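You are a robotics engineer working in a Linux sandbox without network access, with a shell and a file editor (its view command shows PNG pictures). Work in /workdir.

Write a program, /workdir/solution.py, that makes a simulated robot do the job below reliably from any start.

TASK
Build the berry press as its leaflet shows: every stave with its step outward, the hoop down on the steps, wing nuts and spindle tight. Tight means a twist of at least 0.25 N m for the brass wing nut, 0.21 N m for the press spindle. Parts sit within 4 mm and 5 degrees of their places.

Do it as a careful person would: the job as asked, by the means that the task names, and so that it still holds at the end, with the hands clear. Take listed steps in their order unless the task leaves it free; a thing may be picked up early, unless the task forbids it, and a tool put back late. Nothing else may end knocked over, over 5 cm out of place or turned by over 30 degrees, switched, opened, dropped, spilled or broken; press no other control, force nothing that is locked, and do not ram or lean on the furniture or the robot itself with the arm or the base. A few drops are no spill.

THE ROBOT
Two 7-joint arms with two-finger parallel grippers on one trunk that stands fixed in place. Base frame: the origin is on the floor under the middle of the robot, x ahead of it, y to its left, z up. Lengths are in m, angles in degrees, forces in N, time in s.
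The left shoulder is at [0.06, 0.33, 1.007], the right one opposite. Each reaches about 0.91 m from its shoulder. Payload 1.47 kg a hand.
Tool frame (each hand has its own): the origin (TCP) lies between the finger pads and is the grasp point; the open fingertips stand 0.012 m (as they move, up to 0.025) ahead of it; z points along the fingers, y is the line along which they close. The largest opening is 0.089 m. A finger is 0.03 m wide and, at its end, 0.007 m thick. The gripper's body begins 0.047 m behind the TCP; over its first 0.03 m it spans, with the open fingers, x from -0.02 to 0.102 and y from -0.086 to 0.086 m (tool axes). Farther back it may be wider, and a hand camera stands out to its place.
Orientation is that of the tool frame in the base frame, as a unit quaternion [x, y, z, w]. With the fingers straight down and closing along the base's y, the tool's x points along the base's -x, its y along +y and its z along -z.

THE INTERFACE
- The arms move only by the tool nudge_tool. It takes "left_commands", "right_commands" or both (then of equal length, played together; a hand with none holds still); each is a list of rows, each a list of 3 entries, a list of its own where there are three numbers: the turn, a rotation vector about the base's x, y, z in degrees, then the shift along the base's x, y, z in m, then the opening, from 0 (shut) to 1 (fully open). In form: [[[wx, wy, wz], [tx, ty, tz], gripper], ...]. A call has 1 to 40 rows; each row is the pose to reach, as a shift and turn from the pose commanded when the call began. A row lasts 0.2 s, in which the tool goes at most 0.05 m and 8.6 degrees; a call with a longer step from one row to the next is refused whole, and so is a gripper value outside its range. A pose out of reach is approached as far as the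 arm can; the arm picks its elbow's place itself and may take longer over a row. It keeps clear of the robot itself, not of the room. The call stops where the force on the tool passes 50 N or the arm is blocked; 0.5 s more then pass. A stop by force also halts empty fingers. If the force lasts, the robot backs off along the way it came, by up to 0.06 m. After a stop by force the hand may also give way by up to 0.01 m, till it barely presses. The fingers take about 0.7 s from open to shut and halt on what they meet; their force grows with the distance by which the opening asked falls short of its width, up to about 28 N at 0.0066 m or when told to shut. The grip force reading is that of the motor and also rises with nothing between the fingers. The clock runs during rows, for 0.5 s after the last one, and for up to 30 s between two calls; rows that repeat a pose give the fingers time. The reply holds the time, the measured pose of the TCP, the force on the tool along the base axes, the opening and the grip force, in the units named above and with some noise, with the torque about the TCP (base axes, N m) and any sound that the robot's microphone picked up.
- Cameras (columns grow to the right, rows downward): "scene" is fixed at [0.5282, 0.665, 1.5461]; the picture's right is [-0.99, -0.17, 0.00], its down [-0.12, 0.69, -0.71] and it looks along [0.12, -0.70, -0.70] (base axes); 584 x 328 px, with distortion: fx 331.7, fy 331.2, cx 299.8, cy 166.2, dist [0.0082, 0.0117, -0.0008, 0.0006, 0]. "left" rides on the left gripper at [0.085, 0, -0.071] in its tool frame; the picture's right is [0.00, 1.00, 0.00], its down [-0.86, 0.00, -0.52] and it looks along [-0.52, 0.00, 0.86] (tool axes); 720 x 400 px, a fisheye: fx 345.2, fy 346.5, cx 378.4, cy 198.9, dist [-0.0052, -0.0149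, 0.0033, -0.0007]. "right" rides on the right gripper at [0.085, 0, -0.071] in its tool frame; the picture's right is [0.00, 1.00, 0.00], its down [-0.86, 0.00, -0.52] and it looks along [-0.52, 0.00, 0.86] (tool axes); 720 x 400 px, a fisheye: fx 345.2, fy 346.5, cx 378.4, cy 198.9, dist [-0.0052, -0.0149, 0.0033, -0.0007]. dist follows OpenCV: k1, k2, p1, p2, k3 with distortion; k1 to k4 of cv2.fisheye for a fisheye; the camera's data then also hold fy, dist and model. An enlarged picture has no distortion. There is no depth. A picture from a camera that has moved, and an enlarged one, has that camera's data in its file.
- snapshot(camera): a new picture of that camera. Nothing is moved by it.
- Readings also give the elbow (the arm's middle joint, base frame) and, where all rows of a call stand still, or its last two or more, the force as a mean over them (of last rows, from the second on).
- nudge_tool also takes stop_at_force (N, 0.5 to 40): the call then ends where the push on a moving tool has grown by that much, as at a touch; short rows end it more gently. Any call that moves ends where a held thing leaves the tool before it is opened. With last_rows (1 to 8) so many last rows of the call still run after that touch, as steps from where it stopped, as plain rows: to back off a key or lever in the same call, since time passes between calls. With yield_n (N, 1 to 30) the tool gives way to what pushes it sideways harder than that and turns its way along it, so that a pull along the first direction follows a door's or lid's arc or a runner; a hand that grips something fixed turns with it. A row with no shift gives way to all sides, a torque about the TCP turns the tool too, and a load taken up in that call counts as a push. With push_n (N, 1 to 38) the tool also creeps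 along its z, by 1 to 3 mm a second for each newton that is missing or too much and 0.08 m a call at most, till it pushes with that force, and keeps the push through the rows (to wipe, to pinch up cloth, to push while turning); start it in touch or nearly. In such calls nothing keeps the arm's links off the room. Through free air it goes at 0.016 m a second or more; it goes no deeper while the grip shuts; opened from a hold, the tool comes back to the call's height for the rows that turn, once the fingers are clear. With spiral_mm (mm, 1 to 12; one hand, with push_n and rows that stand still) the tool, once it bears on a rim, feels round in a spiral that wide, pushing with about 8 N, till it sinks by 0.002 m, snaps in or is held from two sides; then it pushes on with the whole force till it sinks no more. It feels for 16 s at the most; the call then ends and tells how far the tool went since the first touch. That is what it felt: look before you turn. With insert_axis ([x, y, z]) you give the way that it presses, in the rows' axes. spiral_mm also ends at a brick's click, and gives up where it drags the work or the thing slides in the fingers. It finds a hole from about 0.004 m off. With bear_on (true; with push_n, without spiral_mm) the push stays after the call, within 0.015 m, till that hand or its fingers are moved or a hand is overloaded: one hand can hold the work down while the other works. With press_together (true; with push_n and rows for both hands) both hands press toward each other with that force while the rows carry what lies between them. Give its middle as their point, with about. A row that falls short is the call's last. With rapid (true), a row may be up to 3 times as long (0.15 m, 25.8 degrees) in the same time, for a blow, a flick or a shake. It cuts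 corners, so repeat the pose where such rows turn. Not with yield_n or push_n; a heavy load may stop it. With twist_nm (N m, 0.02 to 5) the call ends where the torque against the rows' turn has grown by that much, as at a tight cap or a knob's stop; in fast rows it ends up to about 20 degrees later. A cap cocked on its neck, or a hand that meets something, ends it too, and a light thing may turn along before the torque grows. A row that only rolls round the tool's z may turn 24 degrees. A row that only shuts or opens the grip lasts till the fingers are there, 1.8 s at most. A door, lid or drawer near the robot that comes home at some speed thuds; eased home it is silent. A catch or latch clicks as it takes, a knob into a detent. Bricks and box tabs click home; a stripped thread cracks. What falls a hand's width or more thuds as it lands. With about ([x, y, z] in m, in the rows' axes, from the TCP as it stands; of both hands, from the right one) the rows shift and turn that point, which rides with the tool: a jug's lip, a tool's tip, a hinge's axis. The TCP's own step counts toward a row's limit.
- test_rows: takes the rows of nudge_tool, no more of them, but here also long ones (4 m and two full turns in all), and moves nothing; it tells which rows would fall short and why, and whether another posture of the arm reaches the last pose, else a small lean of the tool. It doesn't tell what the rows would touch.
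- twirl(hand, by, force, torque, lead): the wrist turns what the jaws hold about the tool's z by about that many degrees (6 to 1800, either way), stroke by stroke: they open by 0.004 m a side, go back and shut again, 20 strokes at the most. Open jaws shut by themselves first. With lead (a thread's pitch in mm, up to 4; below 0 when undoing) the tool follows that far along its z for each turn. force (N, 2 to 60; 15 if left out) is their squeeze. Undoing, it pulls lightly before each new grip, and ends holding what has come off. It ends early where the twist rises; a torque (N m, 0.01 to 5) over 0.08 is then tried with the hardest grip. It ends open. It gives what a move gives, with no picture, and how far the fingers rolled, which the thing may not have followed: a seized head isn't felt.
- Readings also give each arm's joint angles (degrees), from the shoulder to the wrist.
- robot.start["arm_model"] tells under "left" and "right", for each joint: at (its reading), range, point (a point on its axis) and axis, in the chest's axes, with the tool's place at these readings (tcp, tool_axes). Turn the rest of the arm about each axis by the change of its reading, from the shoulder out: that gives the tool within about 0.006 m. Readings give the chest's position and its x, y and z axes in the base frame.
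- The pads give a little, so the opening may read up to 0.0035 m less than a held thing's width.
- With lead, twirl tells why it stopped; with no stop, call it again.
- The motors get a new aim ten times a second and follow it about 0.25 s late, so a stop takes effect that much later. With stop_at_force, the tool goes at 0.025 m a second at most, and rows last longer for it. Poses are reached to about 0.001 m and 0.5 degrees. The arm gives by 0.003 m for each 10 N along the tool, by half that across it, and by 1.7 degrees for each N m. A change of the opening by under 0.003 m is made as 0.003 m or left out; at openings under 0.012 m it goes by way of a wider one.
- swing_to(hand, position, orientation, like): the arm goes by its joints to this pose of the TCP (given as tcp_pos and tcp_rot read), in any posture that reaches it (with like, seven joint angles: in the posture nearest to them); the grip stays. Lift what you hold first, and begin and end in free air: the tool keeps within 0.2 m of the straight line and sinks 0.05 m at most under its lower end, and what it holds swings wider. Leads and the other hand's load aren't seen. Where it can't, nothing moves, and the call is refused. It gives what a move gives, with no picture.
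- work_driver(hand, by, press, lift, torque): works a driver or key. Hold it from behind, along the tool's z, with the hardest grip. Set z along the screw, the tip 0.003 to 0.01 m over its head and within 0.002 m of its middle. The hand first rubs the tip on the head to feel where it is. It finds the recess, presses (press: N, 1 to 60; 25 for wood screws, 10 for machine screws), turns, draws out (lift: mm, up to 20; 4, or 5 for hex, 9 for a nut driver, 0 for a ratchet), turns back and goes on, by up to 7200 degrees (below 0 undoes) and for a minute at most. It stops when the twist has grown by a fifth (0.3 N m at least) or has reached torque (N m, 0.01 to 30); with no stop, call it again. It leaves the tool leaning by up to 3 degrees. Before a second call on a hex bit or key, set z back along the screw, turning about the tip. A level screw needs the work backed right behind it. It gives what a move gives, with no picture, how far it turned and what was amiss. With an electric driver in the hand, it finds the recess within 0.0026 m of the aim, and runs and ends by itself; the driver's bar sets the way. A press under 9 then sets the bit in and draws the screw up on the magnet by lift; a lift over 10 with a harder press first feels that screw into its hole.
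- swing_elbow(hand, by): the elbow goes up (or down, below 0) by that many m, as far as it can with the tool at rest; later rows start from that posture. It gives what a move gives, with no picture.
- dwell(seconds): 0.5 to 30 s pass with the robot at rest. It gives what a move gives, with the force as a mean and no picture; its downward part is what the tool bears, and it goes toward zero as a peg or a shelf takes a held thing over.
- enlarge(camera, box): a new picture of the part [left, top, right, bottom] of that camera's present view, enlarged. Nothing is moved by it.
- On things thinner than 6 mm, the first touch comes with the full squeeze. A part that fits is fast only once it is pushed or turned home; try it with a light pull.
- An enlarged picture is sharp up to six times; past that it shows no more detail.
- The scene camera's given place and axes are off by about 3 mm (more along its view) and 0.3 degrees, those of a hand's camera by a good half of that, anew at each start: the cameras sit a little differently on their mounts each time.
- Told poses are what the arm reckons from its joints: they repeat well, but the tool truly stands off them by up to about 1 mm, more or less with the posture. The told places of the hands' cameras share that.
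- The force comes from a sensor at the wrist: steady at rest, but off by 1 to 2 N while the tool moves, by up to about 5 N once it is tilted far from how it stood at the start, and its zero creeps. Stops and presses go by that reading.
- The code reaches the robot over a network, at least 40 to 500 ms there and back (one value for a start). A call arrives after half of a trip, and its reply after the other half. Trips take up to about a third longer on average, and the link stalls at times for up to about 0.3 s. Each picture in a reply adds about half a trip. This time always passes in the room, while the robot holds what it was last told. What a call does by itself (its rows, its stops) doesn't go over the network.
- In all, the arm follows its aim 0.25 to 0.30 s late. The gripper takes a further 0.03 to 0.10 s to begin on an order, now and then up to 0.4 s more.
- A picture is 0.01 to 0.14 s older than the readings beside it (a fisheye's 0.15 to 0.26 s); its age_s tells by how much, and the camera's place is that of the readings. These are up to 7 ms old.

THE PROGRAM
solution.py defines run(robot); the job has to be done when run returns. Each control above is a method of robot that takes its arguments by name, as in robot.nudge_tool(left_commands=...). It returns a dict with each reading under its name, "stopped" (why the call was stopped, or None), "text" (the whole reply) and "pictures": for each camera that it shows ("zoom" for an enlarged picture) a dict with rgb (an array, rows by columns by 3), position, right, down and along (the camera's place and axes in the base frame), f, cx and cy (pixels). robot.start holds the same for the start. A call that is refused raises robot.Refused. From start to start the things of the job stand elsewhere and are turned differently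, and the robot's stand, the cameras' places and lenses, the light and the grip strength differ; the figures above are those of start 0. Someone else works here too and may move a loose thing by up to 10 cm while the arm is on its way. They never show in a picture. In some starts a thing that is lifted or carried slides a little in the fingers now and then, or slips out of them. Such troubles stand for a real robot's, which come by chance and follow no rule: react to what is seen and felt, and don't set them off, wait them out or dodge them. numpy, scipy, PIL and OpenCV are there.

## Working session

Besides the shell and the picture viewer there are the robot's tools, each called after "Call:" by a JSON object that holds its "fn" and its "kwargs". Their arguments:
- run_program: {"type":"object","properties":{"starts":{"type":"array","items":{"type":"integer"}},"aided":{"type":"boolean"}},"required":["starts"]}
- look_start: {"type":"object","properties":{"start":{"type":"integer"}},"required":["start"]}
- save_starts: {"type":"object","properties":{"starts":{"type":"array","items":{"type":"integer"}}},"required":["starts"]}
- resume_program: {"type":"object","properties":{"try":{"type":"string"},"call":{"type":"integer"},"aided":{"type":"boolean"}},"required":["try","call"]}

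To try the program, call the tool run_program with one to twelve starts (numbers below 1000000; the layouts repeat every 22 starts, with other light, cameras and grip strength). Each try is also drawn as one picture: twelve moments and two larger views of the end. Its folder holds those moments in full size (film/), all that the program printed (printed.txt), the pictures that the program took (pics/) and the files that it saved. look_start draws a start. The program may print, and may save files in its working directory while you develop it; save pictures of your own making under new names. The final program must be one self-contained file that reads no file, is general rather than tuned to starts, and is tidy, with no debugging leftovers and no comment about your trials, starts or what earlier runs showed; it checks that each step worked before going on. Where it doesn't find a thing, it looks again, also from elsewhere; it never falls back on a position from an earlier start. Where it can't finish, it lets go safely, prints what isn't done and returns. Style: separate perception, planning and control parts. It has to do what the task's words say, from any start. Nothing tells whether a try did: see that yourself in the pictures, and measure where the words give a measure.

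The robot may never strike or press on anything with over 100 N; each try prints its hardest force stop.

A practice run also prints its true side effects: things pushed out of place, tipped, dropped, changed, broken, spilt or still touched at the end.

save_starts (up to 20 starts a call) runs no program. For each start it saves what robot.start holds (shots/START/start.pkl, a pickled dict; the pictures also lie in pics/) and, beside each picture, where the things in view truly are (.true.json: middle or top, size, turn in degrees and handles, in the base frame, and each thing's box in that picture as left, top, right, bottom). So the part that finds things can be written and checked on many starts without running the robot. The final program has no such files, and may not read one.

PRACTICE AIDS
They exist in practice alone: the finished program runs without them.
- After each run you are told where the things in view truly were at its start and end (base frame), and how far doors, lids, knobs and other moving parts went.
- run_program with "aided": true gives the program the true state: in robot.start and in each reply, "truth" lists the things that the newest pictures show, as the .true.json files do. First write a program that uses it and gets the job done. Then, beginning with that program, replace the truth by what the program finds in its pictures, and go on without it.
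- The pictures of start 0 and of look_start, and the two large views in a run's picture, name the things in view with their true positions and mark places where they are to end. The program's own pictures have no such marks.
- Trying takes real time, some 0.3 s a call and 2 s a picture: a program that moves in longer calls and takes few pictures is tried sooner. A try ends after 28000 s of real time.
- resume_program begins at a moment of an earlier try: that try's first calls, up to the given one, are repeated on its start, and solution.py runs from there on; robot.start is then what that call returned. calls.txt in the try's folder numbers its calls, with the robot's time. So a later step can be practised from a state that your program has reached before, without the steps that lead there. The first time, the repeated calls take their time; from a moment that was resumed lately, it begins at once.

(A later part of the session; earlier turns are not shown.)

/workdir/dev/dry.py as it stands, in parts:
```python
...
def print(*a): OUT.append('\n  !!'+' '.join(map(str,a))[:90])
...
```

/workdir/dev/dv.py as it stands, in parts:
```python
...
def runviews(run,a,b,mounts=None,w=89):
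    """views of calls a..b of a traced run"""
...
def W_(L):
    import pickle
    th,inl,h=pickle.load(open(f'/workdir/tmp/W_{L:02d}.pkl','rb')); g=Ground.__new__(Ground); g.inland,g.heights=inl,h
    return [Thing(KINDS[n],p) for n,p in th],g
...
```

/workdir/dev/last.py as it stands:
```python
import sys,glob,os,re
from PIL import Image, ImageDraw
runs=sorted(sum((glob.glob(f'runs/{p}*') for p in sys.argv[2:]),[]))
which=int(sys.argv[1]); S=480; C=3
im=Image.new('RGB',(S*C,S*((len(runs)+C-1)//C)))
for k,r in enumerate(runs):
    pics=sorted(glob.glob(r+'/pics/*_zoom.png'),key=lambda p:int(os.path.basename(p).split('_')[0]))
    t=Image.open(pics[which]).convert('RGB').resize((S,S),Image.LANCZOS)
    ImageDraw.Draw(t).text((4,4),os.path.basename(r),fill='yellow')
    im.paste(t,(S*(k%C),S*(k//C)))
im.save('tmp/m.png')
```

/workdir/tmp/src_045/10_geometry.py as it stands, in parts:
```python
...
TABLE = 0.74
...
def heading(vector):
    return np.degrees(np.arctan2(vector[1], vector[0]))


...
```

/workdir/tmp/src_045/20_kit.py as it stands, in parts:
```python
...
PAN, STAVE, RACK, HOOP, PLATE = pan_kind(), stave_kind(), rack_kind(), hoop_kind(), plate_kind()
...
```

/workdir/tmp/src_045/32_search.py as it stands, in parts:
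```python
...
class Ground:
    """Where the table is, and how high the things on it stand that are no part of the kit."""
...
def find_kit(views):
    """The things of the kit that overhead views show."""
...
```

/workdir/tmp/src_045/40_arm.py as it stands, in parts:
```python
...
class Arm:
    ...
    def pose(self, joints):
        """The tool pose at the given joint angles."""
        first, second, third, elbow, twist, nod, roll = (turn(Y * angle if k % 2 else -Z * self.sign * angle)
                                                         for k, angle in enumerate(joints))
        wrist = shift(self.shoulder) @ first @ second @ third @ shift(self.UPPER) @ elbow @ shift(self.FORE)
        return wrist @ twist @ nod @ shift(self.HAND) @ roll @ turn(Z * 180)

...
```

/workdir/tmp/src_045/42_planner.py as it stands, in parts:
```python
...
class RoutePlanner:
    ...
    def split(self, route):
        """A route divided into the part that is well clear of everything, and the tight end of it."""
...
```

View /workdir/tmp/m.png

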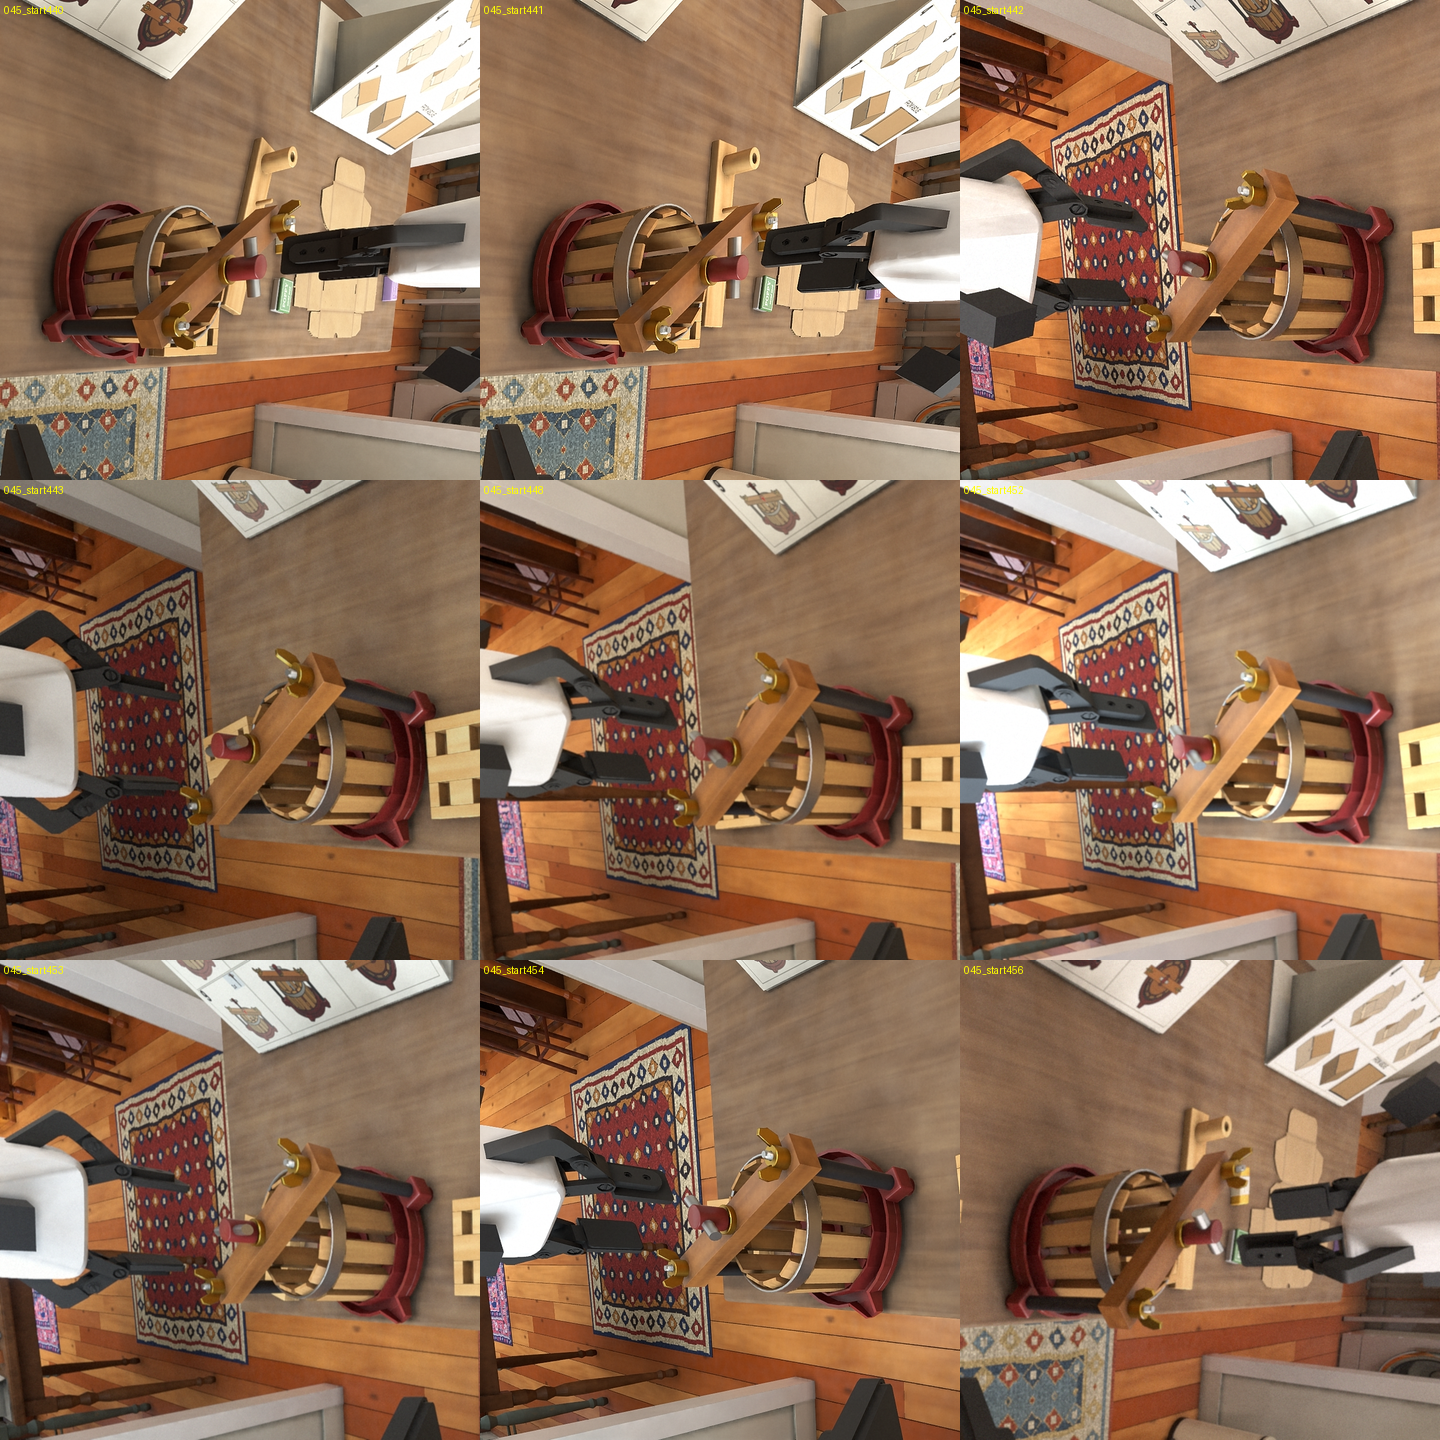

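Call:
{"fn": "run_program", "kwargs": {"starts": [444,445,446,447,449,450,451,455,457]}}

```text
start 444: the program ran to its end; ended at 1270 s after 568 calls; force stops 0; side effects: none; picture: runs/046_start444/film.png
truly, at the start (base frame, m): berry press pan middle [0.709, 0.093, 0.825], turned -90.0 degrees; oak stave middle [0.588, 0.417, 0.8], turned -11.0 degrees; oak stave middle [0.579, 0.369, 0.8], turned -11.0 degrees; oak stave middle [0.57, 0.322, 0.8], turned -11.0 degrees; oak stave middle [0.643, 0.406, 0.8], turned -11.0 degrees; oak stave middle [0.634, 0.359, 0.8], turned -11.0 degrees; oak stave middle [0.625, 0.312, 0.8], turned -11.0 degrees; oak stave middle [0.586, -0.082, 0.8], turned 178.0 degrees; oak stave middle [0.585, -0.13, 0.8], turned 178.0 degrees; oak stave middle [0.583, -0.178, 0.8], turned 178.0 degrees; oak stave middle [0.642, -0.084, 0.8], turned 178.0 degrees; oak stave middle [0.641, -0.132, 0.8], turned 178.0 degrees; oak stave middle [0.639, -0.18, 0.8], turned 178.0 degrees; steel hoop middle [0.781, 0.331, 0.748], turned -105.0 degrees; round pressing plate middle [0.788, -0.137, 0.766], turned 91.0 degrees; oak cross beam middle [0.545, 0.117, 0.754], turned -95.0 degrees
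truly, at the end (base frame, m): berry press pan middle [0.597, 0.059, 0.825], turned -64.0 degrees; oak stave middle [0.674, 0.076, 0.808], turned -79.0 degrees; oak stave middle [0.56, 0.115, 0.808], turned 41.0 degrees; oak stave middle [0.628, 0.128, 0.808], turned -19.0 degrees; oak stave middle [0.54, 0.085, 0.808], turned 71.0 degrees; oak stave middle [0.592, 0.131, 0.808], turned 11.0 degrees; oak stave middle [0.658, 0.108, 0.808], turned -49.0 degrees; oak stave middle [0.538, 0.049, 0.808], turned 102.0 degrees; oak stave middle [0.652, 0.011, 0.808], turned -139.0 degrees; oak stave middle [0.584, -0.003, 0.808], turned 162.0 degrees; oak stave middle [0.672, 0.041, 0.808], turned -108.0 degrees; oak stave middle [0.62, -0.005, 0.808], turned -169.0 degrees; oak stave middle [0.554, 0.017, 0.808], turned 131.0 degrees; steel hoop middle [0.607, 0.064, 0.847], turned -167.0 degrees; round pressing plate middle [0.607, 0.064, 0.782], turned 111.0 degrees; oak cross beam middle [0.606, 0.062, 0.884], turned -64.0 degrees
Setback: the wing nut slipped out of the fingers.
The berry press is built.

start 445: the program ran to its end; ended at 1350 s after 579 calls; force stops 0; side effects: none; picture: runs/046_start445/film.png
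truly, at the start (base frame, m): berry press pan middle [0.709, 0.095, 0.825], turned -94.0 degrees; oak stave middle [0.54, 0.413, 0.8], turned 9.0 degrees; oak stave middle [0.547, 0.366, 0.8], turned 9.0 degrees; oak stave middle [0.555, 0.318, 0.8], turned 9.0 degrees; oak stave middle [0.595, 0.422, 0.8], turned 9.0 degrees; oak stave middle [0.603, 0.375, 0.8], turned 9.0 degrees; oak stave middle [0.61, 0.327, 0.8], turned 9.0 degrees; oak stave middle [0.56, -0.081, 0.8], turned -180.0 degrees; oak stave middle [0.56, -0.129, 0.8], turned -180.0 degrees; oak stave middle [0.56, -0.177, 0.8], turned -180.0 degrees; oak stave middle [0.616, -0.081, 0.8], turned -180.0 degrees; oak stave middle [0.616, -0.129, 0.8], turned -180.0 degrees; oak stave middle [0.616, -0.177, 0.8], turned -180.0 degrees; steel hoop middle [0.808, 0.369, 0.748], turned 34.0 degrees; round pressing plate middle [0.775, -0.135, 0.766], turned -123.0 degrees; oak cross beam middle [0.529, 0.115, 0.754], turned -89.0 degrees
truly, at the end (base frame, m): berry press pan middle [0.603, 0.046, 0.825], turned -61.0 degrees; oak stave middle [0.544, 0.069, 0.808], turned 74.0 degrees; oak stave middle [0.594, 0.118, 0.808], turned 15.0 degrees; oak stave middle [0.66, 0.099, 0.808], turned -46.0 degrees; oak stave middle [0.678, 0.067, 0.808], turned -76.0 degrees; oak stave middle [0.562, 0.1, 0.808], turned 44.0 degrees; oak stave middle [0.63, 0.117, 0.808], turned -16.0 degrees; oak stave middle [0.678, 0.032, 0.808], turned -106.0 degrees; oak stave middle [0.628, -0.017, 0.808], turned -166.0 degrees; oak stave middle [0.562, 0.002, 0.808], turned 135.0 degrees; oak stave middle [0.544, 0.033, 0.808], turned 104.0 degrees; oak stave middle [0.659, 0.001, 0.808], turned -136.0 degrees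; oak stave middle [0.593, -0.016, 0.808], turned 164.0 degrees; steel hoop middle [0.611, 0.05, 0.847], turned -41.0 degrees; round pressing plate middle [0.612, 0.05, 0.782], turned -72.0 degrees; oak cross beam middle [0.611, 0.05, 0.884], turned -60.0 degrees
Setback: the spindle needs another grasp.
The berry press is built.

start 446: the program ran to its end; ended at 1412 s after 497 calls; force stops 0; side effects: none; picture: runs/046_start446/film.png
truly, at the start (base frame, m): berry press pan middle [0.73, 0.1, 0.825], turned -90.0 degrees; oak stave middle [0.572, 0.427, 0.8], turned -3.0 degrees; oak stave middle [0.569, 0.379, 0.8], turned -3.0 degrees; oak stave middle [0.567, 0.331, 0.8], turned -3.0 degrees; oak stave middle [0.628, 0.424, 0.8], turned -3.0 degrees; oak stave middle [0.625, 0.376, 0.8], turned -3.0 degrees; oak stave middle [0.623, 0.328, 0.8], turned -3.0 degrees; oak stave middle [0.56, -0.079, 0.8], turned 178.0 degrees; oak stave middle [0.559, -0.127, 0.8], turned 178.0 degrees; oak stave middle [0.557, -0.175, 0.8], turned 178.0 degrees; oak stave middle [0.616, -0.081, 0.8], turned 178.0 degrees; oak stave middle [0.615, -0.129, 0.8], turned 178.0 degrees; oak stave middle [0.613, -0.177, 0.8], turned 178.0 degrees; steel hoop middle [0.808, 0.349, 0.748], turned 115.0 degrees; round pressing plate middle [0.761, -0.131, 0.766], turned -129.0 degrees; oak cross beam middle [0.572, 0.089, 0.754], turned -94.0 degrees
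truly, at the end (base frame, m): berry press pan middle [0.652, 0.051, 0.825], turned -78.0 degrees; oak stave middle [0.603, 0.091, 0.809], turned 57.0 degrees; oak stave middle [0.63, 0.115, 0.809], turned 27.0 degrees; oak stave middle [0.699, 0.111, 0.809], turned -33.0 degrees; oak stave middle [0.592, 0.057, 0.809], turned 87.0 degrees; oak stave middle [0.665, 0.122, 0.809], turned -3.0 degrees; oak stave middle [0.723, 0.085, 0.809], turned -62.0 degrees; oak stave middle [0.66, -0.37, 0.793], turned -180.0 degrees; oak stave middle [0.8, -0.37, 0.793], turned 0.0 degrees; oak stave middle [0.66, 0.29, 0.793], turned -140.0 degrees; oak stave middle [0.72, 0.016, 0.809], turned -123.0 degrees; oak stave middle [0.66, -0.47, 0.793], turned -160.0 degrees; oak stave middle [0.78, -0.489, 0.793], turned 160.0 degrees; steel hoop middle [0.808, 0.349, 0.748], turned 115.0 degrees; round pressing plate middle [0.761, -0.131, 0.766], turned -129.0 degrees; oak cross beam middle [0.701, 0.23, 0.754], turned 0.0 degrees
Stopped, because a step did not come off. Not done: stave 12, stave 10, stave 9, stave 8, stave 7, hoop, plate, tube 1, tube 2, beam, wing nut 1, wing nut 2, spindle.

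start 447: the program ran to its end; ended at 1282 s after 572 calls; force stops 0; side effects: none; picture: runs/046_start447/film.png
truly, at the start (base frame, m): berry press pan middle [0.739, 0.107, 0.825], turned -81.0 degrees; oak stave middle [0.551, 0.404, 0.8], turned 8.0 degrees; oak stave middle [0.558, 0.356, 0.8], turned 8.0 degrees; oak stave middle [0.565, 0.309, 0.8], turned 8.0 degrees; oak stave middle [0.607, 0.412, 0.8], turned 8.0 degrees; oak stave middle [0.614, 0.364, 0.8], turned 8.0 degrees; oak stave middle [0.62, 0.317, 0.8], turned 8.0 degrees; oak stave middle [0.55, -0.08, 0.8], turned -174.0 degrees; oak stave middle [0.554, -0.128, 0.8], turned -174.0 degrees; oak stave middle [0.559, -0.176, 0.8], turned -174.0 degrees; oak stave middle [0.605, -0.075, 0.8], turned -174.0 degrees; oak stave middle [0.61, -0.122, 0.8], turned -174.0 degrees; oak stave middle [0.615, -0.17, 0.8], turned -174.0 degrees; steel hoop middle [0.777, 0.365, 0.748], turned 15.0 degrees; round pressing plate middle [0.829, -0.125, 0.766], turned 157.0 degrees; oak cross beam middle [0.566, 0.119, 0.754], turned -93.0 degrees
truly, at the end (base frame, m): berry press pan middle [0.598, 0.063, 0.825], turned -64.0 degrees; oak stave middle [0.541, 0.09, 0.808], turned 71.0 degrees; oak stave middle [0.594, 0.135, 0.808], turned 11.0 degrees; oak stave middle [0.659, 0.112, 0.808], turned -49.0 degrees; oak stave middle [0.675, 0.08, 0.808], turned -79.0 degrees; oak stave middle [0.562, 0.119, 0.808], turned 40.0 degrees; oak stave middle [0.63, 0.132, 0.808], turned -19.0 degrees; oak stave middle [0.672, 0.044, 0.808], turned -109.0 degrees; oak stave middle [0.619, -0.001, 0.808], turned -169.0 degrees; oak stave middle [0.554, 0.022, 0.808],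 turned 131.0 degrees; oak stave middle [0.539, 0.054, 0.808], turned 101.0 degrees; oak stave middle [0.652, 0.014, 0.808], turned -139.0 degrees; oak stave middle [0.584, 0.002, 0.808], turned 161.0 degrees; steel hoop middle [0.607, 0.067, 0.847], turned 10.0 degrees; round pressing plate middle [0.606, 0.067, 0.782], turned 155.0 degrees; oak cross beam middle [0.607, 0.067, 0.884], turned -65.0 degrees
The berry press is built.

start 449: the program ran to its end; ended at 1265 s after 567 calls; force stops 0; side effects: none; picture: runs/046_start449/film.png
truly, at the start (base frame, m): berry press pan middle [0.705, 0.022, 0.825], turned -89.0 degrees; oak stave middle [0.548, 0.296, 0.8], turned -2.0 degrees; oak stave middle [0.546, 0.248, 0.8], turned -2.0 degrees; oak stave middle [0.545, 0.2, 0.8], turned -2.0 degrees; oak stave middle [0.604, 0.294, 0.8], turned -2.0 degrees; oak stave middle [0.602, 0.246, 0.8], turned -2.0 degrees; oak stave middle [0.601, 0.198, 0.8], turned -2.0 degrees; oak stave middle [0.565, -0.188, 0.8], turned -172.0 degrees; oak stave middle [0.572, -0.236, 0.8], turned -172.0 degrees; oak stave middle [0.578, -0.283, 0.8], turned -172.0 degrees; oak stave middle [0.621, -0.18, 0.8], turned -172.0 degrees; oak stave middle [0.627, -0.228, 0.8], turned -172.0 degrees; oak stave middle [0.634, -0.275, 0.8], turned -172.0 degrees; steel hoop middle [0.727, 0.28, 0.748], turned 2.0 degrees; round pressing plate middle [0.772, -0.196, 0.766], turned -92.0 degrees; oak cross beam middle [0.542, 0.018, 0.754], turned -89.0 degrees
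truly, at the end (base frame, m): berry press pan middle [0.599, -0.058, 0.825], turned -48.0 degrees; oak stave middle [0.675, -0.055, 0.808], turned -93.0 degrees; oak stave middle [0.548, -0.014, 0.808], turned 57.0 degrees; oak stave middle [0.61, 0.018, 0.808], turned -4.0 degrees; oak stave middle [0.668, -0.02, 0.808], turned -64.0 degrees; oak stave middle [0.575, 0.01, 0.808], turned 27.0 degrees; oak stave middle [0.644, 0.006, 0.808], turned -34.0 degrees; oak stave middle [0.544, -0.083, 0.808], turned 117.0 degrees; oak stave middle [0.637, -0.113, 0.808], turned -153.0 degrees; oak stave middle [0.568, -0.109, 0.808], turned 147.0 degrees; oak stave middle [0.537, -0.047, 0.808], turned 87.0 degrees; oak stave middle [0.664, -0.09, 0.808], turned -123.0 degrees; oak stave middle [0.602, -0.121, 0.808], turned 177.0 degrees; steel hoop middle [0.605, -0.052, 0.847], turned -37.0 degrees; round pressing plate middle [0.605, -0.051, 0.782], turned -74.0 degrees; oak cross beam middle [0.606, -0.051, 0.884], turned -48.0 degrees
Setback: the plate slipped out of the fingers.
The berry press is built.

start 450: the program ran to its end; ended at 1509 s after 631 calls; force stops 0; side effects: none; picture: runs/046_start450/film.png
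truly, at the start (base frame, m): berry press pan middle [0.691, -0.005, 0.825], turned -86.0 degrees; oak stave middle [0.533, 0.277, 0.8], turned 0.0 degrees; oak stave middle [0.533, 0.229, 0.8], turned 0.0 degrees; oak stave middle [0.533, 0.181, 0.8], turned 0.0 degrees; oak stave middle [0.589, 0.276, 0.8], turned 0.0 degrees; oak stave middle [0.589, 0.228, 0.8], turned 0.0 degrees; oak stave middle [0.589, 0.18, 0.8], turned 0.0 degrees; oak stave middle [0.54, -0.197, 0.8], turned 178.0 degrees; oak stave middle [0.539, -0.245, 0.8], turned 178.0 degrees; oak stave middle [0.537, -0.292, 0.8], turned 178.0 degrees; oak stave middle [0.596, -0.198, 0.8], turned 178.0 degrees; oak stave middle [0.595, -0.246, 0.8], turned 178.0 degrees; oak stave middle [0.593, -0.294, 0.8], turned 178.0 degrees; steel hoop middle [0.776, 0.261, 0.748], turned -1.0 degrees; round pressing plate middle [0.73, -0.223, 0.766], turned 175.0 degrees; oak cross beam middle [0.515, 0.001, 0.754], turned -89.0 degrees
truly, at the end (base frame, m): berry press pan middle [0.592, -0.069, 0.825], turned -63.0 degrees; oak stave middle [0.534, -0.043, 0.808], turned 72.0 degrees; oak stave middle [0.586, 0.003, 0.808], turned 12.0 degrees; oak stave middle [0.652, -0.019, 0.808], turned -49.0 degrees; oak stave middle [0.554, -0.013, 0.808], turned 41.0 degrees; oak stave middle [0.622, 0.001, 0.808], turned -18.0 degrees; oak stave middle [0.548, -0.111, 0.808], turned 132.0 degrees; oak stave middle [0.668, -0.051, 0.808], turned -79.0 degrees; oak stave middle [0.646, -0.116, 0.808], turned -138.0 degrees; oak stave middle [0.578, -0.131, 0.808], turned 161.0 degrees; oak stave middle [0.532, -0.079, 0.808], turned 102.0 degrees; oak stave middle [0.666, -0.086, 0.808], turned -108.0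 degrees; oak stave middle [0.614, -0.133, 0.808], turned -168.0 degrees; steel hoop middle [0.601, -0.065, 0.847], turned -49.0 degrees; round pressing plate middle [0.601, -0.064, 0.782], turned -159.0 degrees; oak cross beam middle [0.6, -0.065, 0.884], turned -64.0 degrees
Setback: the stave slipped out of the fingers.
Setback: the stave needs another grasp.
Setback: the stave needs another grasp.
Setback: the fingers did not get round the stave.
The berry press is built.

start 451: the program ran to its end; ended at 1380 s after 610 calls; force stops 0; side effects: none; picture: runs/046_start451/film.png
truly, at the start (base frame, m): berry press pan middle [0.751, 0.102, 0.825], turned -91.0 degrees; oak stave middle [0.561, 0.401, 0.8], turned -12.0 degrees; oak stave middle [0.551, 0.354, 0.8], turned -12.0 degrees; oak stave middle [0.541, 0.307, 0.8], turned -12.0 degrees; oak stave middle [0.616, 0.39, 0.8], turned -12.0 degrees; oak stave middle [0.606, 0.343, 0.8], turned -12.0 degrees; oak stave middle [0.596, 0.296, 0.8], turned -12.0 degrees; oak stave middle [0.549, -0.088, 0.8], turned 173.0 degrees; oak stave middle [0.543, -0.136, 0.8], turned 173.0 degrees; oak stave middle [0.537, -0.183, 0.8], turned 173.0 degrees; oak stave middle [0.604, -0.095, 0.8], turned 173.0 degrees; oak stave middle [0.598, -0.143, 0.8], turned 173.0 degrees; oak stave middle [0.592, -0.19, 0.8], turned 173.0 degrees; steel hoop middle [0.783, 0.356, 0.748], turned 61.0 degrees; round pressing plate middle [0.729, -0.157, 0.766], turned -7.0 degrees; oak cross beam middle [0.568, 0.085, 0.754], turned -85.0 degrees
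truly, at the end (base frame, m): berry press pan middle [0.596, 0.041, 0.825], turned -66.0 degrees; oak stave middle [0.673, 0.056, 0.808], turned -81.0 degrees; oak stave middle [0.561, 0.098, 0.808], turned 39.0 degrees; oak stave middle [0.629, 0.109, 0.808], turned -21.0 degrees; oak stave middle [0.539, 0.07, 0.808], turned 69.0 degrees; oak stave middle [0.593, 0.113, 0.808], turned 9.0 degrees; oak stave middle [0.658, 0.088, 0.808], turned -51.0 degrees; oak stave middle [0.669, 0.02, 0.808], turned -111.0 degrees; oak stave middle [0.615, -0.024, 0.808], turned -171.0 degrees; oak stave middle [0.551, 0.001, 0.808], turned 129.0 degrees; oak stave middle [0.536, 0.034, 0.808], turned 99.0 degrees; oak stave middle [0.648, -0.009, 0.808], turned -141.0 degrees; oak stave middle [0.58, -0.02, 0.808], turned 159.0 degrees; steel hoop middle [0.604, 0.046, 0.847], turned 5.0 degrees; round pressing plate middle [0.605, 0.044, 0.782], turned -21.0 degrees; oak cross beam middle [0.604, 0.044, 0.884], turned -66.0 degrees
Setback: stave 7 is not seen in its place.
Setback: the wing nut needs another grasp.
Setback: the wing nut is not where it was.
The berry press is built.

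start 455: the program ran to its end; ended at 1535 s after 577 calls; force stops 0; side effects: none; picture: runs/046_start455/film.png
truly, at the start (base frame, m): berry press pan middle [0.73, 0.0, 0.825], turned -90.0 degrees; oak stave middle [0.562, 0.283, 0.8], turned 0.0 degrees; oak stave middle [0.562, 0.235, 0.8], turned 0.0 degrees; oak stave middle [0.562, 0.187, 0.8], turned 0.0 degrees; oak stave middle [0.618, 0.283, 0.8], turned 0.0 degrees; oak stave middle [0.618, 0.235, 0.8], turned 0.0 degrees; oak stave middle [0.618, 0.187, 0.8], turned 0.0 degrees; oak stave middle [0.562, -0.187, 0.8], turned -180.0 degrees; oak stave middle [0.562, -0.235, 0.8], turned -180.0 degrees; oak stave middle [0.562, -0.283, 0.8], turned -180.0 degrees; oak stave middle [0.618, -0.187, 0.8], turned -180.0 degrees; oak stave middle [0.618, -0.235, 0.8], turned -180.0 degrees; oak stave middle [0.618, -0.283, 0.8], turned -180.0 degrees; steel hoop middle [0.765, 0.245, 0.748], turned -90.0 degrees; round pressing plate middle [0.795, -0.225, 0.766], turned 137.0 degrees; oak cross beam middle [0.56, 0.0, 0.754], turned -90.0 degrees
truly, at the end (base frame, m): berry press pan middle [0.601, -0.061, 0.825], turned -51.0 degrees; oak stave middle [0.672, -0.026, 0.808], turned -65.0 degrees; oak stave middle [0.553, -0.014, 0.808], turned 54.0 degrees; oak stave middle [0.616, 0.014, 0.808], turned -6.0 degrees; oak stave middle [0.54, -0.047, 0.808], turned 84.0 degrees; oak stave middle [0.58, 0.008, 0.808], turned 24.0 degrees; oak stave middle [0.649, 0.001, 0.808], turned -36.0 degrees; oak stave middle [0.678, -0.062, 0.808], turned -96.0 degrees; oak stave middle [0.637, -0.118, 0.808], turned -156.0 degrees; oak stave middle [0.568, -0.111, 0.808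], turned 144.0 degrees; oak stave middle [0.546, -0.083, 0.808], turned 114.0 degrees; oak stave middle [0.665, -0.095, 0.808], turned -126.0 degrees; oak stave middle [0.602, -0.124, 0.808], turned 174.0 degrees; steel hoop middle [0.608, -0.055, 0.847], turned -109.0 degrees; round pressing plate middle [0.608, -0.054, 0.782], turned 24.0 degrees; oak cross beam middle [0.609, -0.054, 0.884], turned -51.0 degrees
Setback: the wing nut needs another grasp.
Setback: the fingers did not get round the wing nut.
The berry press is built.

start 457: the program ran to its end; ended at 1388 s after 568 calls; force stops 0; side effects: none; picture: runs/046_start457/film.png
truly, at the start (base frame, m): berry press pan middle [0.744, 0.105, 0.825], turned -99.0 degrees; oak stave middle [0.598, 0.405, 0.8], turned -2.0 degrees; oak stave middle [0.597, 0.357, 0.8], turned -2.0 degrees; oak stave middle [0.595, 0.309, 0.8], turned -2.0 degrees; oak stave middle [0.654, 0.404, 0.8], turned -2.0 degrees; oak stave middle [0.653, 0.356, 0.8], turned -2.0 degrees; oak stave middle [0.651, 0.308, 0.8], turned -2.0 degrees; oak stave middle [0.543, -0.082, 0.8], turned -179.0 degrees; oak stave middle [0.544, -0.13, 0.8], turned -179.0 degrees; oak stave middle [0.545, -0.178, 0.8], turned -179.0 degrees; oak stave middle [0.599, -0.08, 0.8], turned -179.0 degrees; oak stave middle [0.6, -0.128, 0.8], turned -179.0 degrees; oak stave middle [0.601, -0.176, 0.8], turned -179.0 degrees; steel hoop middle [0.892, 0.354, 0.748], turned 97.0 degrees; round pressing plate middle [0.773, -0.124, 0.766], turned 98.0 degrees; oak cross beam middle [0.576, 0.116, 0.754], turned -87.0 degrees
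truly, at the end (base frame, m): berry press pan middle [0.594, 0.057, 0.825], turned -59.0 degrees; oak stave middle [0.535, 0.079, 0.808], turned 76.0 degrees; oak stave middle [0.583, 0.128, 0.808], turned 15.0 degrees; oak stave middle [0.65, 0.111, 0.808], turned -44.0 degrees; oak stave middle [0.668, 0.081, 0.808], turned -74.0 degrees; oak stave middle [0.552, 0.11, 0.808], turned 46.0 degrees; oak stave middle [0.619, 0.129, 0.808], turned -15.0 degrees; oak stave middle [0.669, 0.044, 0.808], turned -104.0 degrees; oak stave middle [0.62, -0.005, 0.808], turned -165.0 degrees; oak stave middle [0.553, 0.012, 0.808], turned 136.0 degrees; oak stave middle [0.535, 0.043, 0.808], turned 106.0 degrees; oak stave middle [0.651, 0.013, 0.808], turned -134.0 degrees; oak stave middle [0.585, -0.005, 0.808], turned 166.0 degrees; steel hoop middle [0.601, 0.06, 0.847], turned 8.0 degrees; round pressing plate middle [0.602, 0.061, 0.782], turned 130.0 degrees; oak cross beam middle [0.602, 0.062, 0.884], turned -59.0 degrees
The berry press is built.
```

View /workdir/runs/046_start446/film.png

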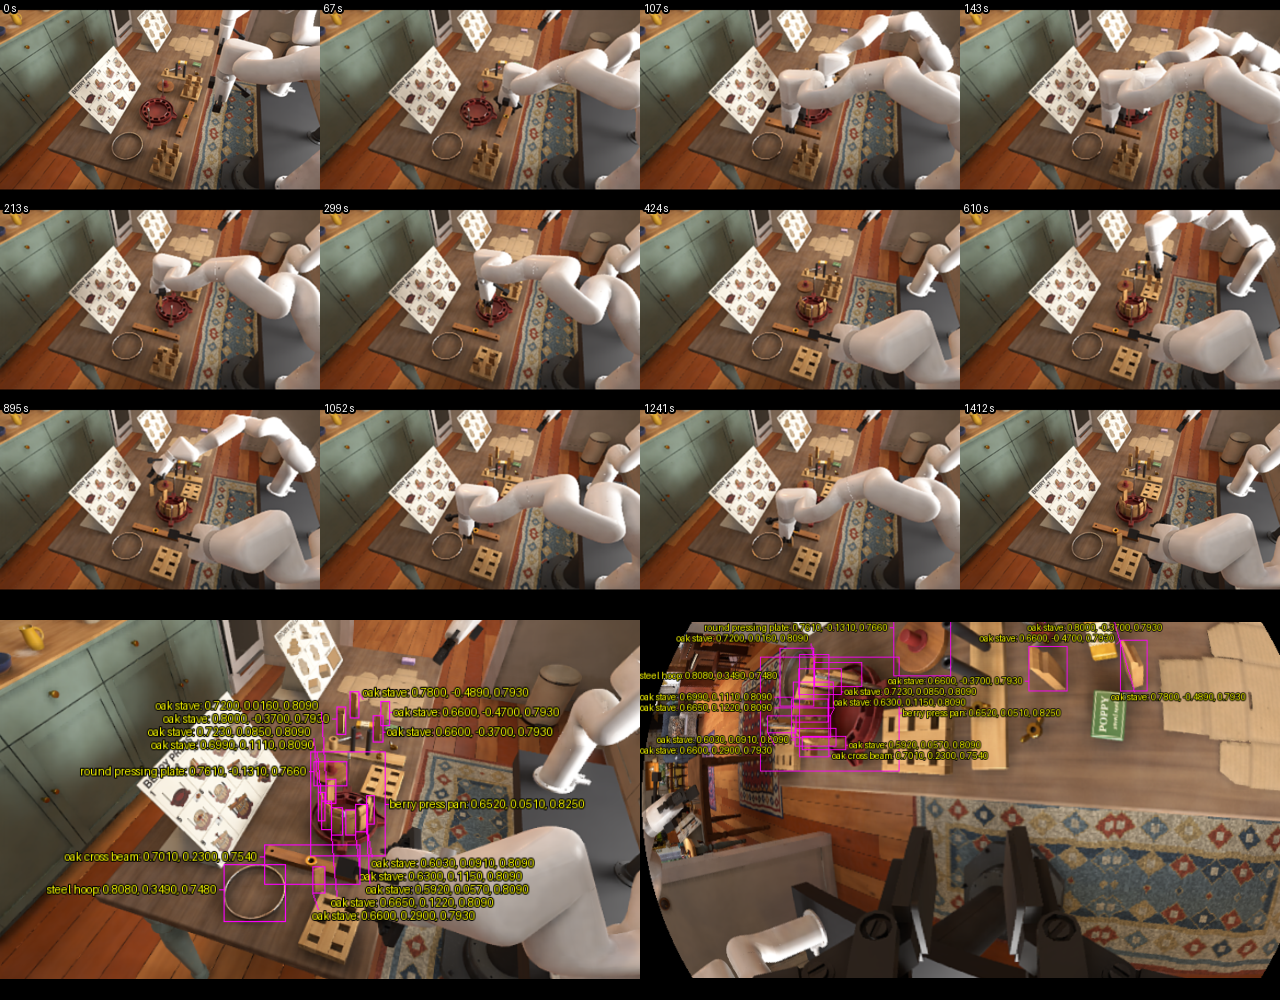

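```bash
cd /workdir && for d in runs/046_start446 runs/046_start451 runs/046_start450; do mkdir -p $d/kept; cp $d/pics/*zoom.* $d/kept/; done; python dev/last.py -1 046; head -100 runs/046_start446/calls.txt | awk '{printf "%s:%s:%s ", $1,$2,substr($4,1,3)}'; echo; ls runs/046_start446/kept | grep png | head -30 | tr '\n' ' '; cat dev/trace.py; cat dev/allfind.py
```

```text
1:3.8:swi 2:6.9:swi 3:8.1:nud 4:8.3:enl 5:10.2:nud 6:10.4:enl 7:12.4:nud 8:12.7:enl 9:14.7:nud 10:14.9:enl 11:17.8:nud 12:20.3:nud 13:20.6:enl 14:22.4:nud 15:22.7:enl 16:24.8:nud 17:25.0:enl 18:27.6:nud 19:27.9:enl 20:31.3:nud 21:67.3:nud 22:67.5:enl 23:68.9:nud 24:72.5:nud 25:73.8:nud 26:75.8:nud 27:81.3:nud 28:89.4:nud 29:89.6:enl 30:91.2:nud 31:94.8:nud 32:96.1:nud 33:97.5:nud 34:99.0:nud 35:100.4:nud 36:102.1:nud 37:104.7:nud 38:106.8:nud 39:108.8:nud 40:110.2:nud 41:113.7:nud 42:120.0:nud 43:120.2:enl 44:123.2:nud 45:123.4:enl 46:134.7:nud 47:135.0:enl 48:136.5:nud 49:140.1:nud 50:141.7:nud 51:143.0:nud 52:144.6:nud 53:146.1:nud 54:148.1:nud 55:149.4:nud 56:153.0:nud 57:160.0:nud 58:160.3:enl 59:163.2:nud 60:163.5:enl 61:172.2:nud 62:175.4:nud 63:175.6:enl 64:176.9:nud 65:179.5:nud 66:180.8:nud 67:184.2:nud 68:188.1:nud 69:188.3:enl 70:191.3:nud 71:191.6:enl 72:200.8:nud 73:201.0:enl 74:202.3:nud 75:205.9:nud 76:207.4:nud 77:209.4:nud 78:213.2:nud 79:213.5:enl 80:213.9:enl 81:215.6:nud 82:219.2:nud 83:220.6:nud 84:223.9:nud 85:224.2:enl 86:224.6:enl 87:229.3:nud 88:229.5:enl 89:230.9:nud 90:234.4:nud 91:235.8:nud 92:237.8:nud 93:242.4:nud 94:246.8:nud 95:247.0:enl 96:247.4:enl 97:249.0:nud 98:252.7:nud 99:254.0:nud 100:257.4:nud 
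005_zoom.png 007_zoom.png 010_zoom.png 012_zoom.png 016_zoom.png 018_zoom.png 021_zoom.png 023_zoom.png 028_zoom.png 038_zoom.png 057_zoom.png 059_zoom.png 062_zoom.png 075_zoom.png 078_zoom.png 082_zoom.png 089_zoom.png 091_zoom.png 094_zoom.png 101_zoom.png 102_zoom.png 107_zoom.png 108_zoom.png 111_zoom.png 119_zoom.png 120_zoom.png 126_zoom.png 127_zoom.png 131_zoom.png 141_zoom.png import pickle,time,traceback,os,builtins
def _f(a,n=1): return ' '.join('%.*f'%(n,x) for x in np.ravel(a))
def _p(p): return '(%s y%.1f t%.1f)'%(_f(p[:3,3]*1000),heading(p[:3,0]),min(angle_between(p[:3,2],Z),angle_between(p[:3,2],-Z)))
_N=[0,0,0]; _T0=time.time(); _LOG=open('log.txt','w'); A=[None]
def log(*a): builtins.print(*a,file=_LOG,flush=True)
def print(*a):
    log('!! PRINT',_N[0],*a)
    if A[0].bench.ground: save('print')
_call=Hand.call
def call(self,control,**a):
    old=self.readings.get('truth'); r=_call(self,control,**a); _N[0]+=1
    if control=='enlarge' and _N[2]: self.readings['truth']=(old or [])+(r.get('truth') or [])
    _N[2]=control=='enlarge'
    o={k:v for k,v in a.items() if 'commands' not in k and k not in('hand','camera','position','orientation','like','insert_axis')}
    n=len(a.get(self.side+'_commands',[])); E=''
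    if n and not r['stopped'] and set(o)<={'stop_at_force'}:
        w,t,_=a[self.side+'_commands'][-1]; e=(self.pose-displaced(self.aim,w,t))[:3,3]*1000
        if norm(e)>2: E='e '+_f(e)
        if norm(e)>3.5 and norm(self.reading('ft_force'))<6: E+=' SHORT J '+_f(self.reading('joint angles'),0)
    if control=='enlarge': log('#%d look'%_N[0],self.side[0],a['box'])
    else: log('#%d t%.0f'%(_N[0],r['t']),control[:5],self.side[0],n,o or '',_p(self.pose),'F',_f(self.reading('ft_force')),'M',_f(self.reading('moment'),2),'w%.1f'%(self.reading('opening')*1000),'j7 %.0f'%self.reading('joint angles')[6],E+(' TANGLED '+_f(self.reading('joint angles'),0))*bool(self.tangled),(r['stopped'] or '').split('): ')[-1][:45])
    txt=' | '.join(l for l in r['text'].split('\n') if l.strip() and not l.startswith(('left_','right_','chest','t:','stopped in','truth','stops so far')) and 'joints allow' not in l and 'mean' not in l)
    if txt and control!='enlarge': log('   TEXT',txt[:400])
    return r
Hand.call=call
def overlay(view,things,others):
    im=view.rgb[:,:,::-1].copy()
    for t in things:
        for u in view.project(apply(t.pose,t.shape.points[view.edges_of(t,others)])): cv2.circle(im,tuple(np.round(u*16).astype(int)),14,(0,255,0),-1,cv2.LINE_AA,4)
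    return im
def truth_of(t):
    tr=[x for x in A[0].bench.hands[0].readings.get('truth') or [] if t.kind.name in x['name']]
    if not tr: return ''
    x=min(tr,key=lambda x:norm(t.middle-x['centre']))
    return 'TRUTH d '+_f((t.middle-x['centre'])*1000)+' dyaw %.1f tilt %s'%(wrapped(heading(t.pose[:3,0])-x.get('yaw',0),t.kind.period or 1e-3),x.get('tilt'))
def traced(f,name,which,view):
    def g(*a,**k):
        t=which(a); before=t.pose; r=f(*a,**k); v=view(a)
        if _N[1]: return r
        log('   ',name,t.kind.name,_p(t.pose),'moved',_f((t.middle-apply(before,t.shape.middle))*1000),'rot',_f(rotation_between(before,t.pose)),'score %.2f'%r,_f([agreement(t,[w],A[0].bench.things) for w in v],2)*(len(v)>1),truth_of(t))
        cv2.imwrite('o%03d_%s.jpg'%(_N[0],name),np.hstack([overlay(w,[t]+[A[0].bench.pan]*(k>0),A[0].bench.things) for k,w in enumerate(v)]),[1,80]); return r
    return g
refit=traced(refit,'refit',lambda a:a[0],lambda a:a[1]); fit_held=traced(fit_held,'held',lambda a:a[0],lambda a:a[3]); fit_seated=traced(fit_seated,'seated',lambda a:a[0],lambda a:a[3])
Bench.register=traced(Bench.register,'register',lambda a:a[0].pan,lambda a:[a[1]])
_align=align
def align(v,t,o):
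    b=v.pose; r=_align(v,t,o); log('    align pan moved',_f((apply(b@inverse(v.pose),t.middle)-t.middle)*1000),'rot',_f(rotation_between(v.pose,b),2),'score %.2f'%r); return r
_track=track
def track(search,movable,things,wanted):
    old={t:t.middle for t in movable}; _N[1]=1; r=_track(search,movable,things,wanted); _N[1]=0
    for t in movable:
        if t is wanted or norm(t.middle-old[t])>.004: log('    TRACK',t.kind.name,'*'*(t is wanted),_p(t.pose),'moved',_f((t.middle-old[t])*1000),'like %.2f'%t.likeness,truth_of(t))
    cv2.imwrite('o%03d_track.jpg'%_N[0],np.hstack([overlay(v,movable,things) for v in search.views[:2]]),[1,80]); return r
KINDS={k.name:k for k in (PAN,STAVE,RACK,HOOP,PLATE,TUBE,BOARD,BEAM,NUT,SPINDLE)}
def save(tag=''):
    b=A[0].bench
    pickle.dump(([(t.kind.name,t.pose,t in b.built) for t in b.things],b.ground.inland.astype(np.float16),b.ground.heights.astype(np.float32),[(h.mount,h.width,b.things.index(h.load) if h.load else None,h.hold) for h in b.hands]),open('s%03d.pkl'%_N[0],'wb'))
    if tag!='print': log('== SAVE',_N[0],tag,'real %.0f cpu %.0f'%(time.time()-_T0,time.process_time()))
def restore(b,blob,n):
    import base64,zlib
    th,inl,h,hs=pickle.loads(zlib.decompress(base64.b85decode(blob))); b.ground=Ground.__new__(Ground); b.ground.inland,b.ground.heights=inl.astype(float),h
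    b.things=[Thing(KINDS[k],p) for k,p,_ in th]; b.built={t:inverse(th[0][1])@t.pose for t,x in zip(b.things,th) if x[2]}
    for hand,(m,w,l,ho) in zip(b.hands,hs): hand.mount,hand.width,hand.load,hand.hold=m,w,None if l is None else b.things[l],ho
    _N[0]=n
    if not b.loose(BEAM): b.pan.shape=PAN.shape.joined(BEAM.shape,Z*.129)
_persist=Handler.persist
def persist(self,step,*a):
    if step.__name__=='lift_beam':
        save('survey'); log('FOUND',[(t.kind.name,_p(t.pose),round(t.likeness,2)) for t in self.bench.things if t.kind is not STAVE],'staves',_f([t.likeness for t in self.bench.loose(STAVE)],2))
    if 'STATE' in globals() and self.bench.built and not a: return
    _persist(self,step,*a); save(step.__name__+' '+(a[0].name if a else ''))
Handler.persist=persist
_init=Assembly.__init__
def init(self,robot):
    if 'STATE' in globals():
        for c in ('left','right'): r=robot.snapshot(camera=c); P={**robot.start['pictures'],**r['pictures']}; robot.start.update(r); robot.start['pictures']=P
    _init(self,robot); A[0]=self
    if 'STATE' in globals(): self.bench.take_stock=lambda:restore(self.bench,*STATE)
    if 'FIRST' in globals(): del self.seats[:FIRST]
Assembly.__init__=init
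_run=run
def run(robot):
    try: _run(robot)
    except Exception: log('!! '+traceback.format_exc())
    builtins.print(' '*3000)
def _todo(names):
    i0=Assembly.__init__
    def i1(self,robot):
        i0(self,robot); self.seats[:]=[s for n in names for s in self.seats if s.name==n]
    Assembly.__init__=i1; Assembly.nearness=lambda s,x:0
exec(open('dev/dv.py').read())
import pickle,resource
runs=sorted(d.split('/')[-1] for p in (sys.argv[2] if len(sys.argv)>2 else '019,020,021').split(',') for d in glob.glob(f'runs/{p}*'))
for r in runs[int(sys.argv[1])::2]:
    try: vs=runviews(r,0,20)
    except Exception as e: print(r,'skip',e); continue
    if len(vs)<8: print(r,'only',len(vs)); continue
    t0=time.process_time()
    th=find_kit(vs); g=Ground(vs,th); L=int(r.split("start")[1])%22
    pickle.dump(([(t.kind.name,t.pose) for t in th],g.inland,g.heights),open(f'tmp/W_{L:02d}.pkl','wb'))
    print(r,'L%d'%L,{k.name:v for k,v in missing_from(th).items()} or '','yaw%d'%heading(th[0].pose[:3,0]),' '.join('%s%.2f%s'%(t.kind.name[:2],t.likeness,'/%d'%angle_between(t.pose[:3,2],Z) if t.pose[2,2]<.99 else '') for t in th if t.kind is not STAVE),'st %.2f'%min(t.likeness for t in th if t.kind is STAVE),'%ds'%(time.process_time()-t0),flush=True)
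```

```bash
cd /workdir && grep -n "^def " dev/dv.py | cut -c1-150; sed -n '/^def runviews/,/^def /p' dev/dv.py | head -20; sed -n 216,260p src/32_search.py
```

```text
3:def pic(f):
6:def mnt(c): return shift(c[:3])@turn(np.degrees(c[3:6]))
7:def draw(view,things,s=1,others=None,crop=False):
14:def sheet(ims,cols,out='/workdir/tmp/m.png'):
19:def show(p): return np.round(p[:3,3]*1000,1).tolist(),round(float(heading(p[:3,0])),1),np.round(p[:3,2],4).tolist()
20:def fit_dims(make,names,items,widths=(1.0,.6,.35,.25),mount=None,posefree=(1,1,1,1,1,1),extra=False,fixed={}):
56:def fk(a,q):
61:def told_cam(h):
63:def finger_mount(files,h):
68:def hview(f,h,m,w=89):
70:def survey_views(run):
78:def crop(v,t,n=450,others=[]):
83:def world(run):
88:def state(run,n):
92:def tp(p): return np.round(p[:3,3]*1000).tolist(),round(float(heading(p[:3,0]))),round(float(angle_between(p[:3,2],-Z)))
93:def runviews(run,a,b,mounts=None,w=89):
107:def W_(L):
111:def topmap(things,g,s=.45,label='',lo=(.44,-.62),hi=(1.0,.46),pts=()):
def runviews(run,a,b,mounts=None,w=89):
    """views of calls a..b of a traced run"""
    import re,pickle
    d=sorted(glob.glob(f'/workdir/runs/{run}*'))[0]; fs=sorted(glob.glob(d+'/kept/*zoom.png')); L=[]; W={'l':89,'r':89}
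    for l in open(d+'/log.txt'):
        m=re.match(r'#(\d+) look (.)',l)
        if m: L.append((int(m[1]),{'l':'left','r':'right'}[m[2]],W[m[2]]))
        m=re.match(r'#\d+ t\d+ \S+ (.) .* w(\S+) j7',l)
        if m: W[m[1]]=int(np.clip(round(float(m[2])),1,89))
    if mounts is None:
        ss=sorted(glob.glob(d+'/s*.pkl'))
        if ss: mounts=dict(zip(('left','right'),[h[0] for h in pickle.load(open(ss[0],'rb'))[3]]))
        else: mounts={h:finger_mount([f for f,l in zip(fs[:8],L) if l[1]==h],h)[0] for h in('left','right')}
    return [hview(f,h,mounts[h],w) for f,(n,h,w) in zip(fs,L) if a<=n<=b]
def W_(L):
class Ground:
    """Where the table is, and how high the things on it stand that are no part of the kit."""

    PATCH = Patch((0.3, -0.75), (1.1, 0.65), 4 * MM)

    def __init__(self, views, things):
        seen, bare, foreign, white = np.zeros((4, *self.PATCH.size))
        kit = np.zeros(self.PATCH.size, np.uint8)
        for thing in things:
            kit[self.PATCH.cells(thing.middle)] = 1
        kit = self._filled(cv2.convexHull(cv2.findNonZero(kit)))
        for view in views:
            visible = self.PATCH.flattened(view, view.clear * view.beside(things, 9), TABLE) > 0
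            hues = self.PATCH.flattened(view, cv2.blur(cv2.merge(view.hues()), (5, 5)), TABLE)
            if (visible & kit).any():
                light, redness, yellowness = cv2.split(hues - np.median(hues[visible & kit], 0))
                seen += visible
                bare += visible & (np.hypot(redness, yellowness) < 0.1) & (light > -0.9) & (light < 0.25)
                foreign += visible & ((np.hypot(redness, yellowness) > 0.2) | (light > 0.55))
                white += visible & (light > 0.25) & (redness + yellowness < -0.2)
        wood = cv2.morphologyEx(((bare > 0.6 * seen) | kit).astype(np.uint8), cv2.MORPH_OPEN, disc(5))
        labels = cv2.connectedComponents(wood)[1]
        corners = cv2.boxPoints(cv2.minAreaRect(cv2.findNonZero(wood * (labels == np.bincount(labels[kit]).argmax()))))
        table = self._filled(np.rint(corners).astype(np.int32))
        self.inland = cv2.distanceTransform(table.astype(np.uint8), cv2.DIST_L2, 5) * self.PATCH.cell
        blots = cv2.connectedComponents(cv2.morphologyEx((bare < 0.2 * seen).astype(np.uint8) * table, cv2.MORPH_OPEN, disc(2)))[1]
        large = np.bincount(blots.ravel())[blots] * self.PATCH.cell ** 2 > 0.015
        clutter = (np.isin(blots, blots[foreign > 0.6 * seen]) | large) & (blots > 0)
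        sheets = cv2.morphologyEx((white > 0.7 * seen).astype(np.uint8), cv2.MORPH_OPEN, disc(1))
        sheets = cv2.morphologyEx(cv2.morphologyEx(sheets, cv2.MORPH_CLOSE, disc(10)), cv2.MORPH_OPEN, np.ones((2, 15)))
        self.heights = TABLE + np.maximum(0.025 * clutter, self._leaning(sheets * cv2.dilate(table.astype(np.uint8), disc(8))))

    def _filled(self, corners):
        return cv2.fillConvexPoly(np.zeros(self.PATCH.size, np.uint8), corners, 1) > 0

    def _leaning(self, sheets):
        """Heights of leaflets that stand on their near edges and lean away from the robot."""
        behind = np.cumsum(np.maximum.accumulate(sheets * (self.PATCH.points(0)[..., 0] > 0.65)), 0) * self.PATCH.cell
        return np.minimum(2.5 * behind, 0.27)

    def from_edge(self, points):
        """How far inside the table's edge the outermost of the points lies."""
        return self.inland[self.PATCH.cells(np.asarray(points))].min()
```

```bash
cd /workdir && cat > dev/r446.py <<'EOF'
exec(open('dev/dv.py').read())
import pickle
r=sys.argv[1]
vs=runviews(r,0,25); print(len(vs))
th=find_kit(vs); g=Ground(vs,th)
pickle.dump(([(t.kind.name,t.pose) for t in th],g.inland,g.heights),open('tmp/W_%s.pkl'%r.split('start')[1],'wb'))
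for t in th:
    if t.kind is not STAVE: print(t.kind.name,(t.pose[:3,3]*1000).round(),round(heading(t.pose[:3,0])),round(t.likeness,2))
a=np.clip(g.inland*2000,0,255).astype(np.uint8); b=np.clip((g.heights-TABLE)*1500+60,0,255).astype(np.uint8)
cv2.imwrite('tmp/g.png',cv2.resize(np.hstack([a,b]),None,fx=1400/(2*a.shape[1]),fy=1400/(2*a.shape[1]),interpolation=cv2.INTER_NEAREST))
print([(y,round(.3+.8*np.argmax(g.inland[:,int((y+.75)/1.4*a.shape[1])]>0)/a.shape[0],3)) for y in np.arange(-.3,.4,.05).round(2)])
EOF
OMP_NUM_THREADS=1 python dev/r446.py 046_start446 && OMP_NUM_THREADS=1 python dev/dry.py 446
```

```text
Traceback (most recent call last):
  File "/workdir/dev/r446.py", line 4, in <module>
    vs=runviews(r,0,25); print(len(vs))
  File "<string>", line 97, in runviews
FileNotFoundError: [Errno 2] No such file or directory: '/workdir/runs/046_start446/log.txt'
```

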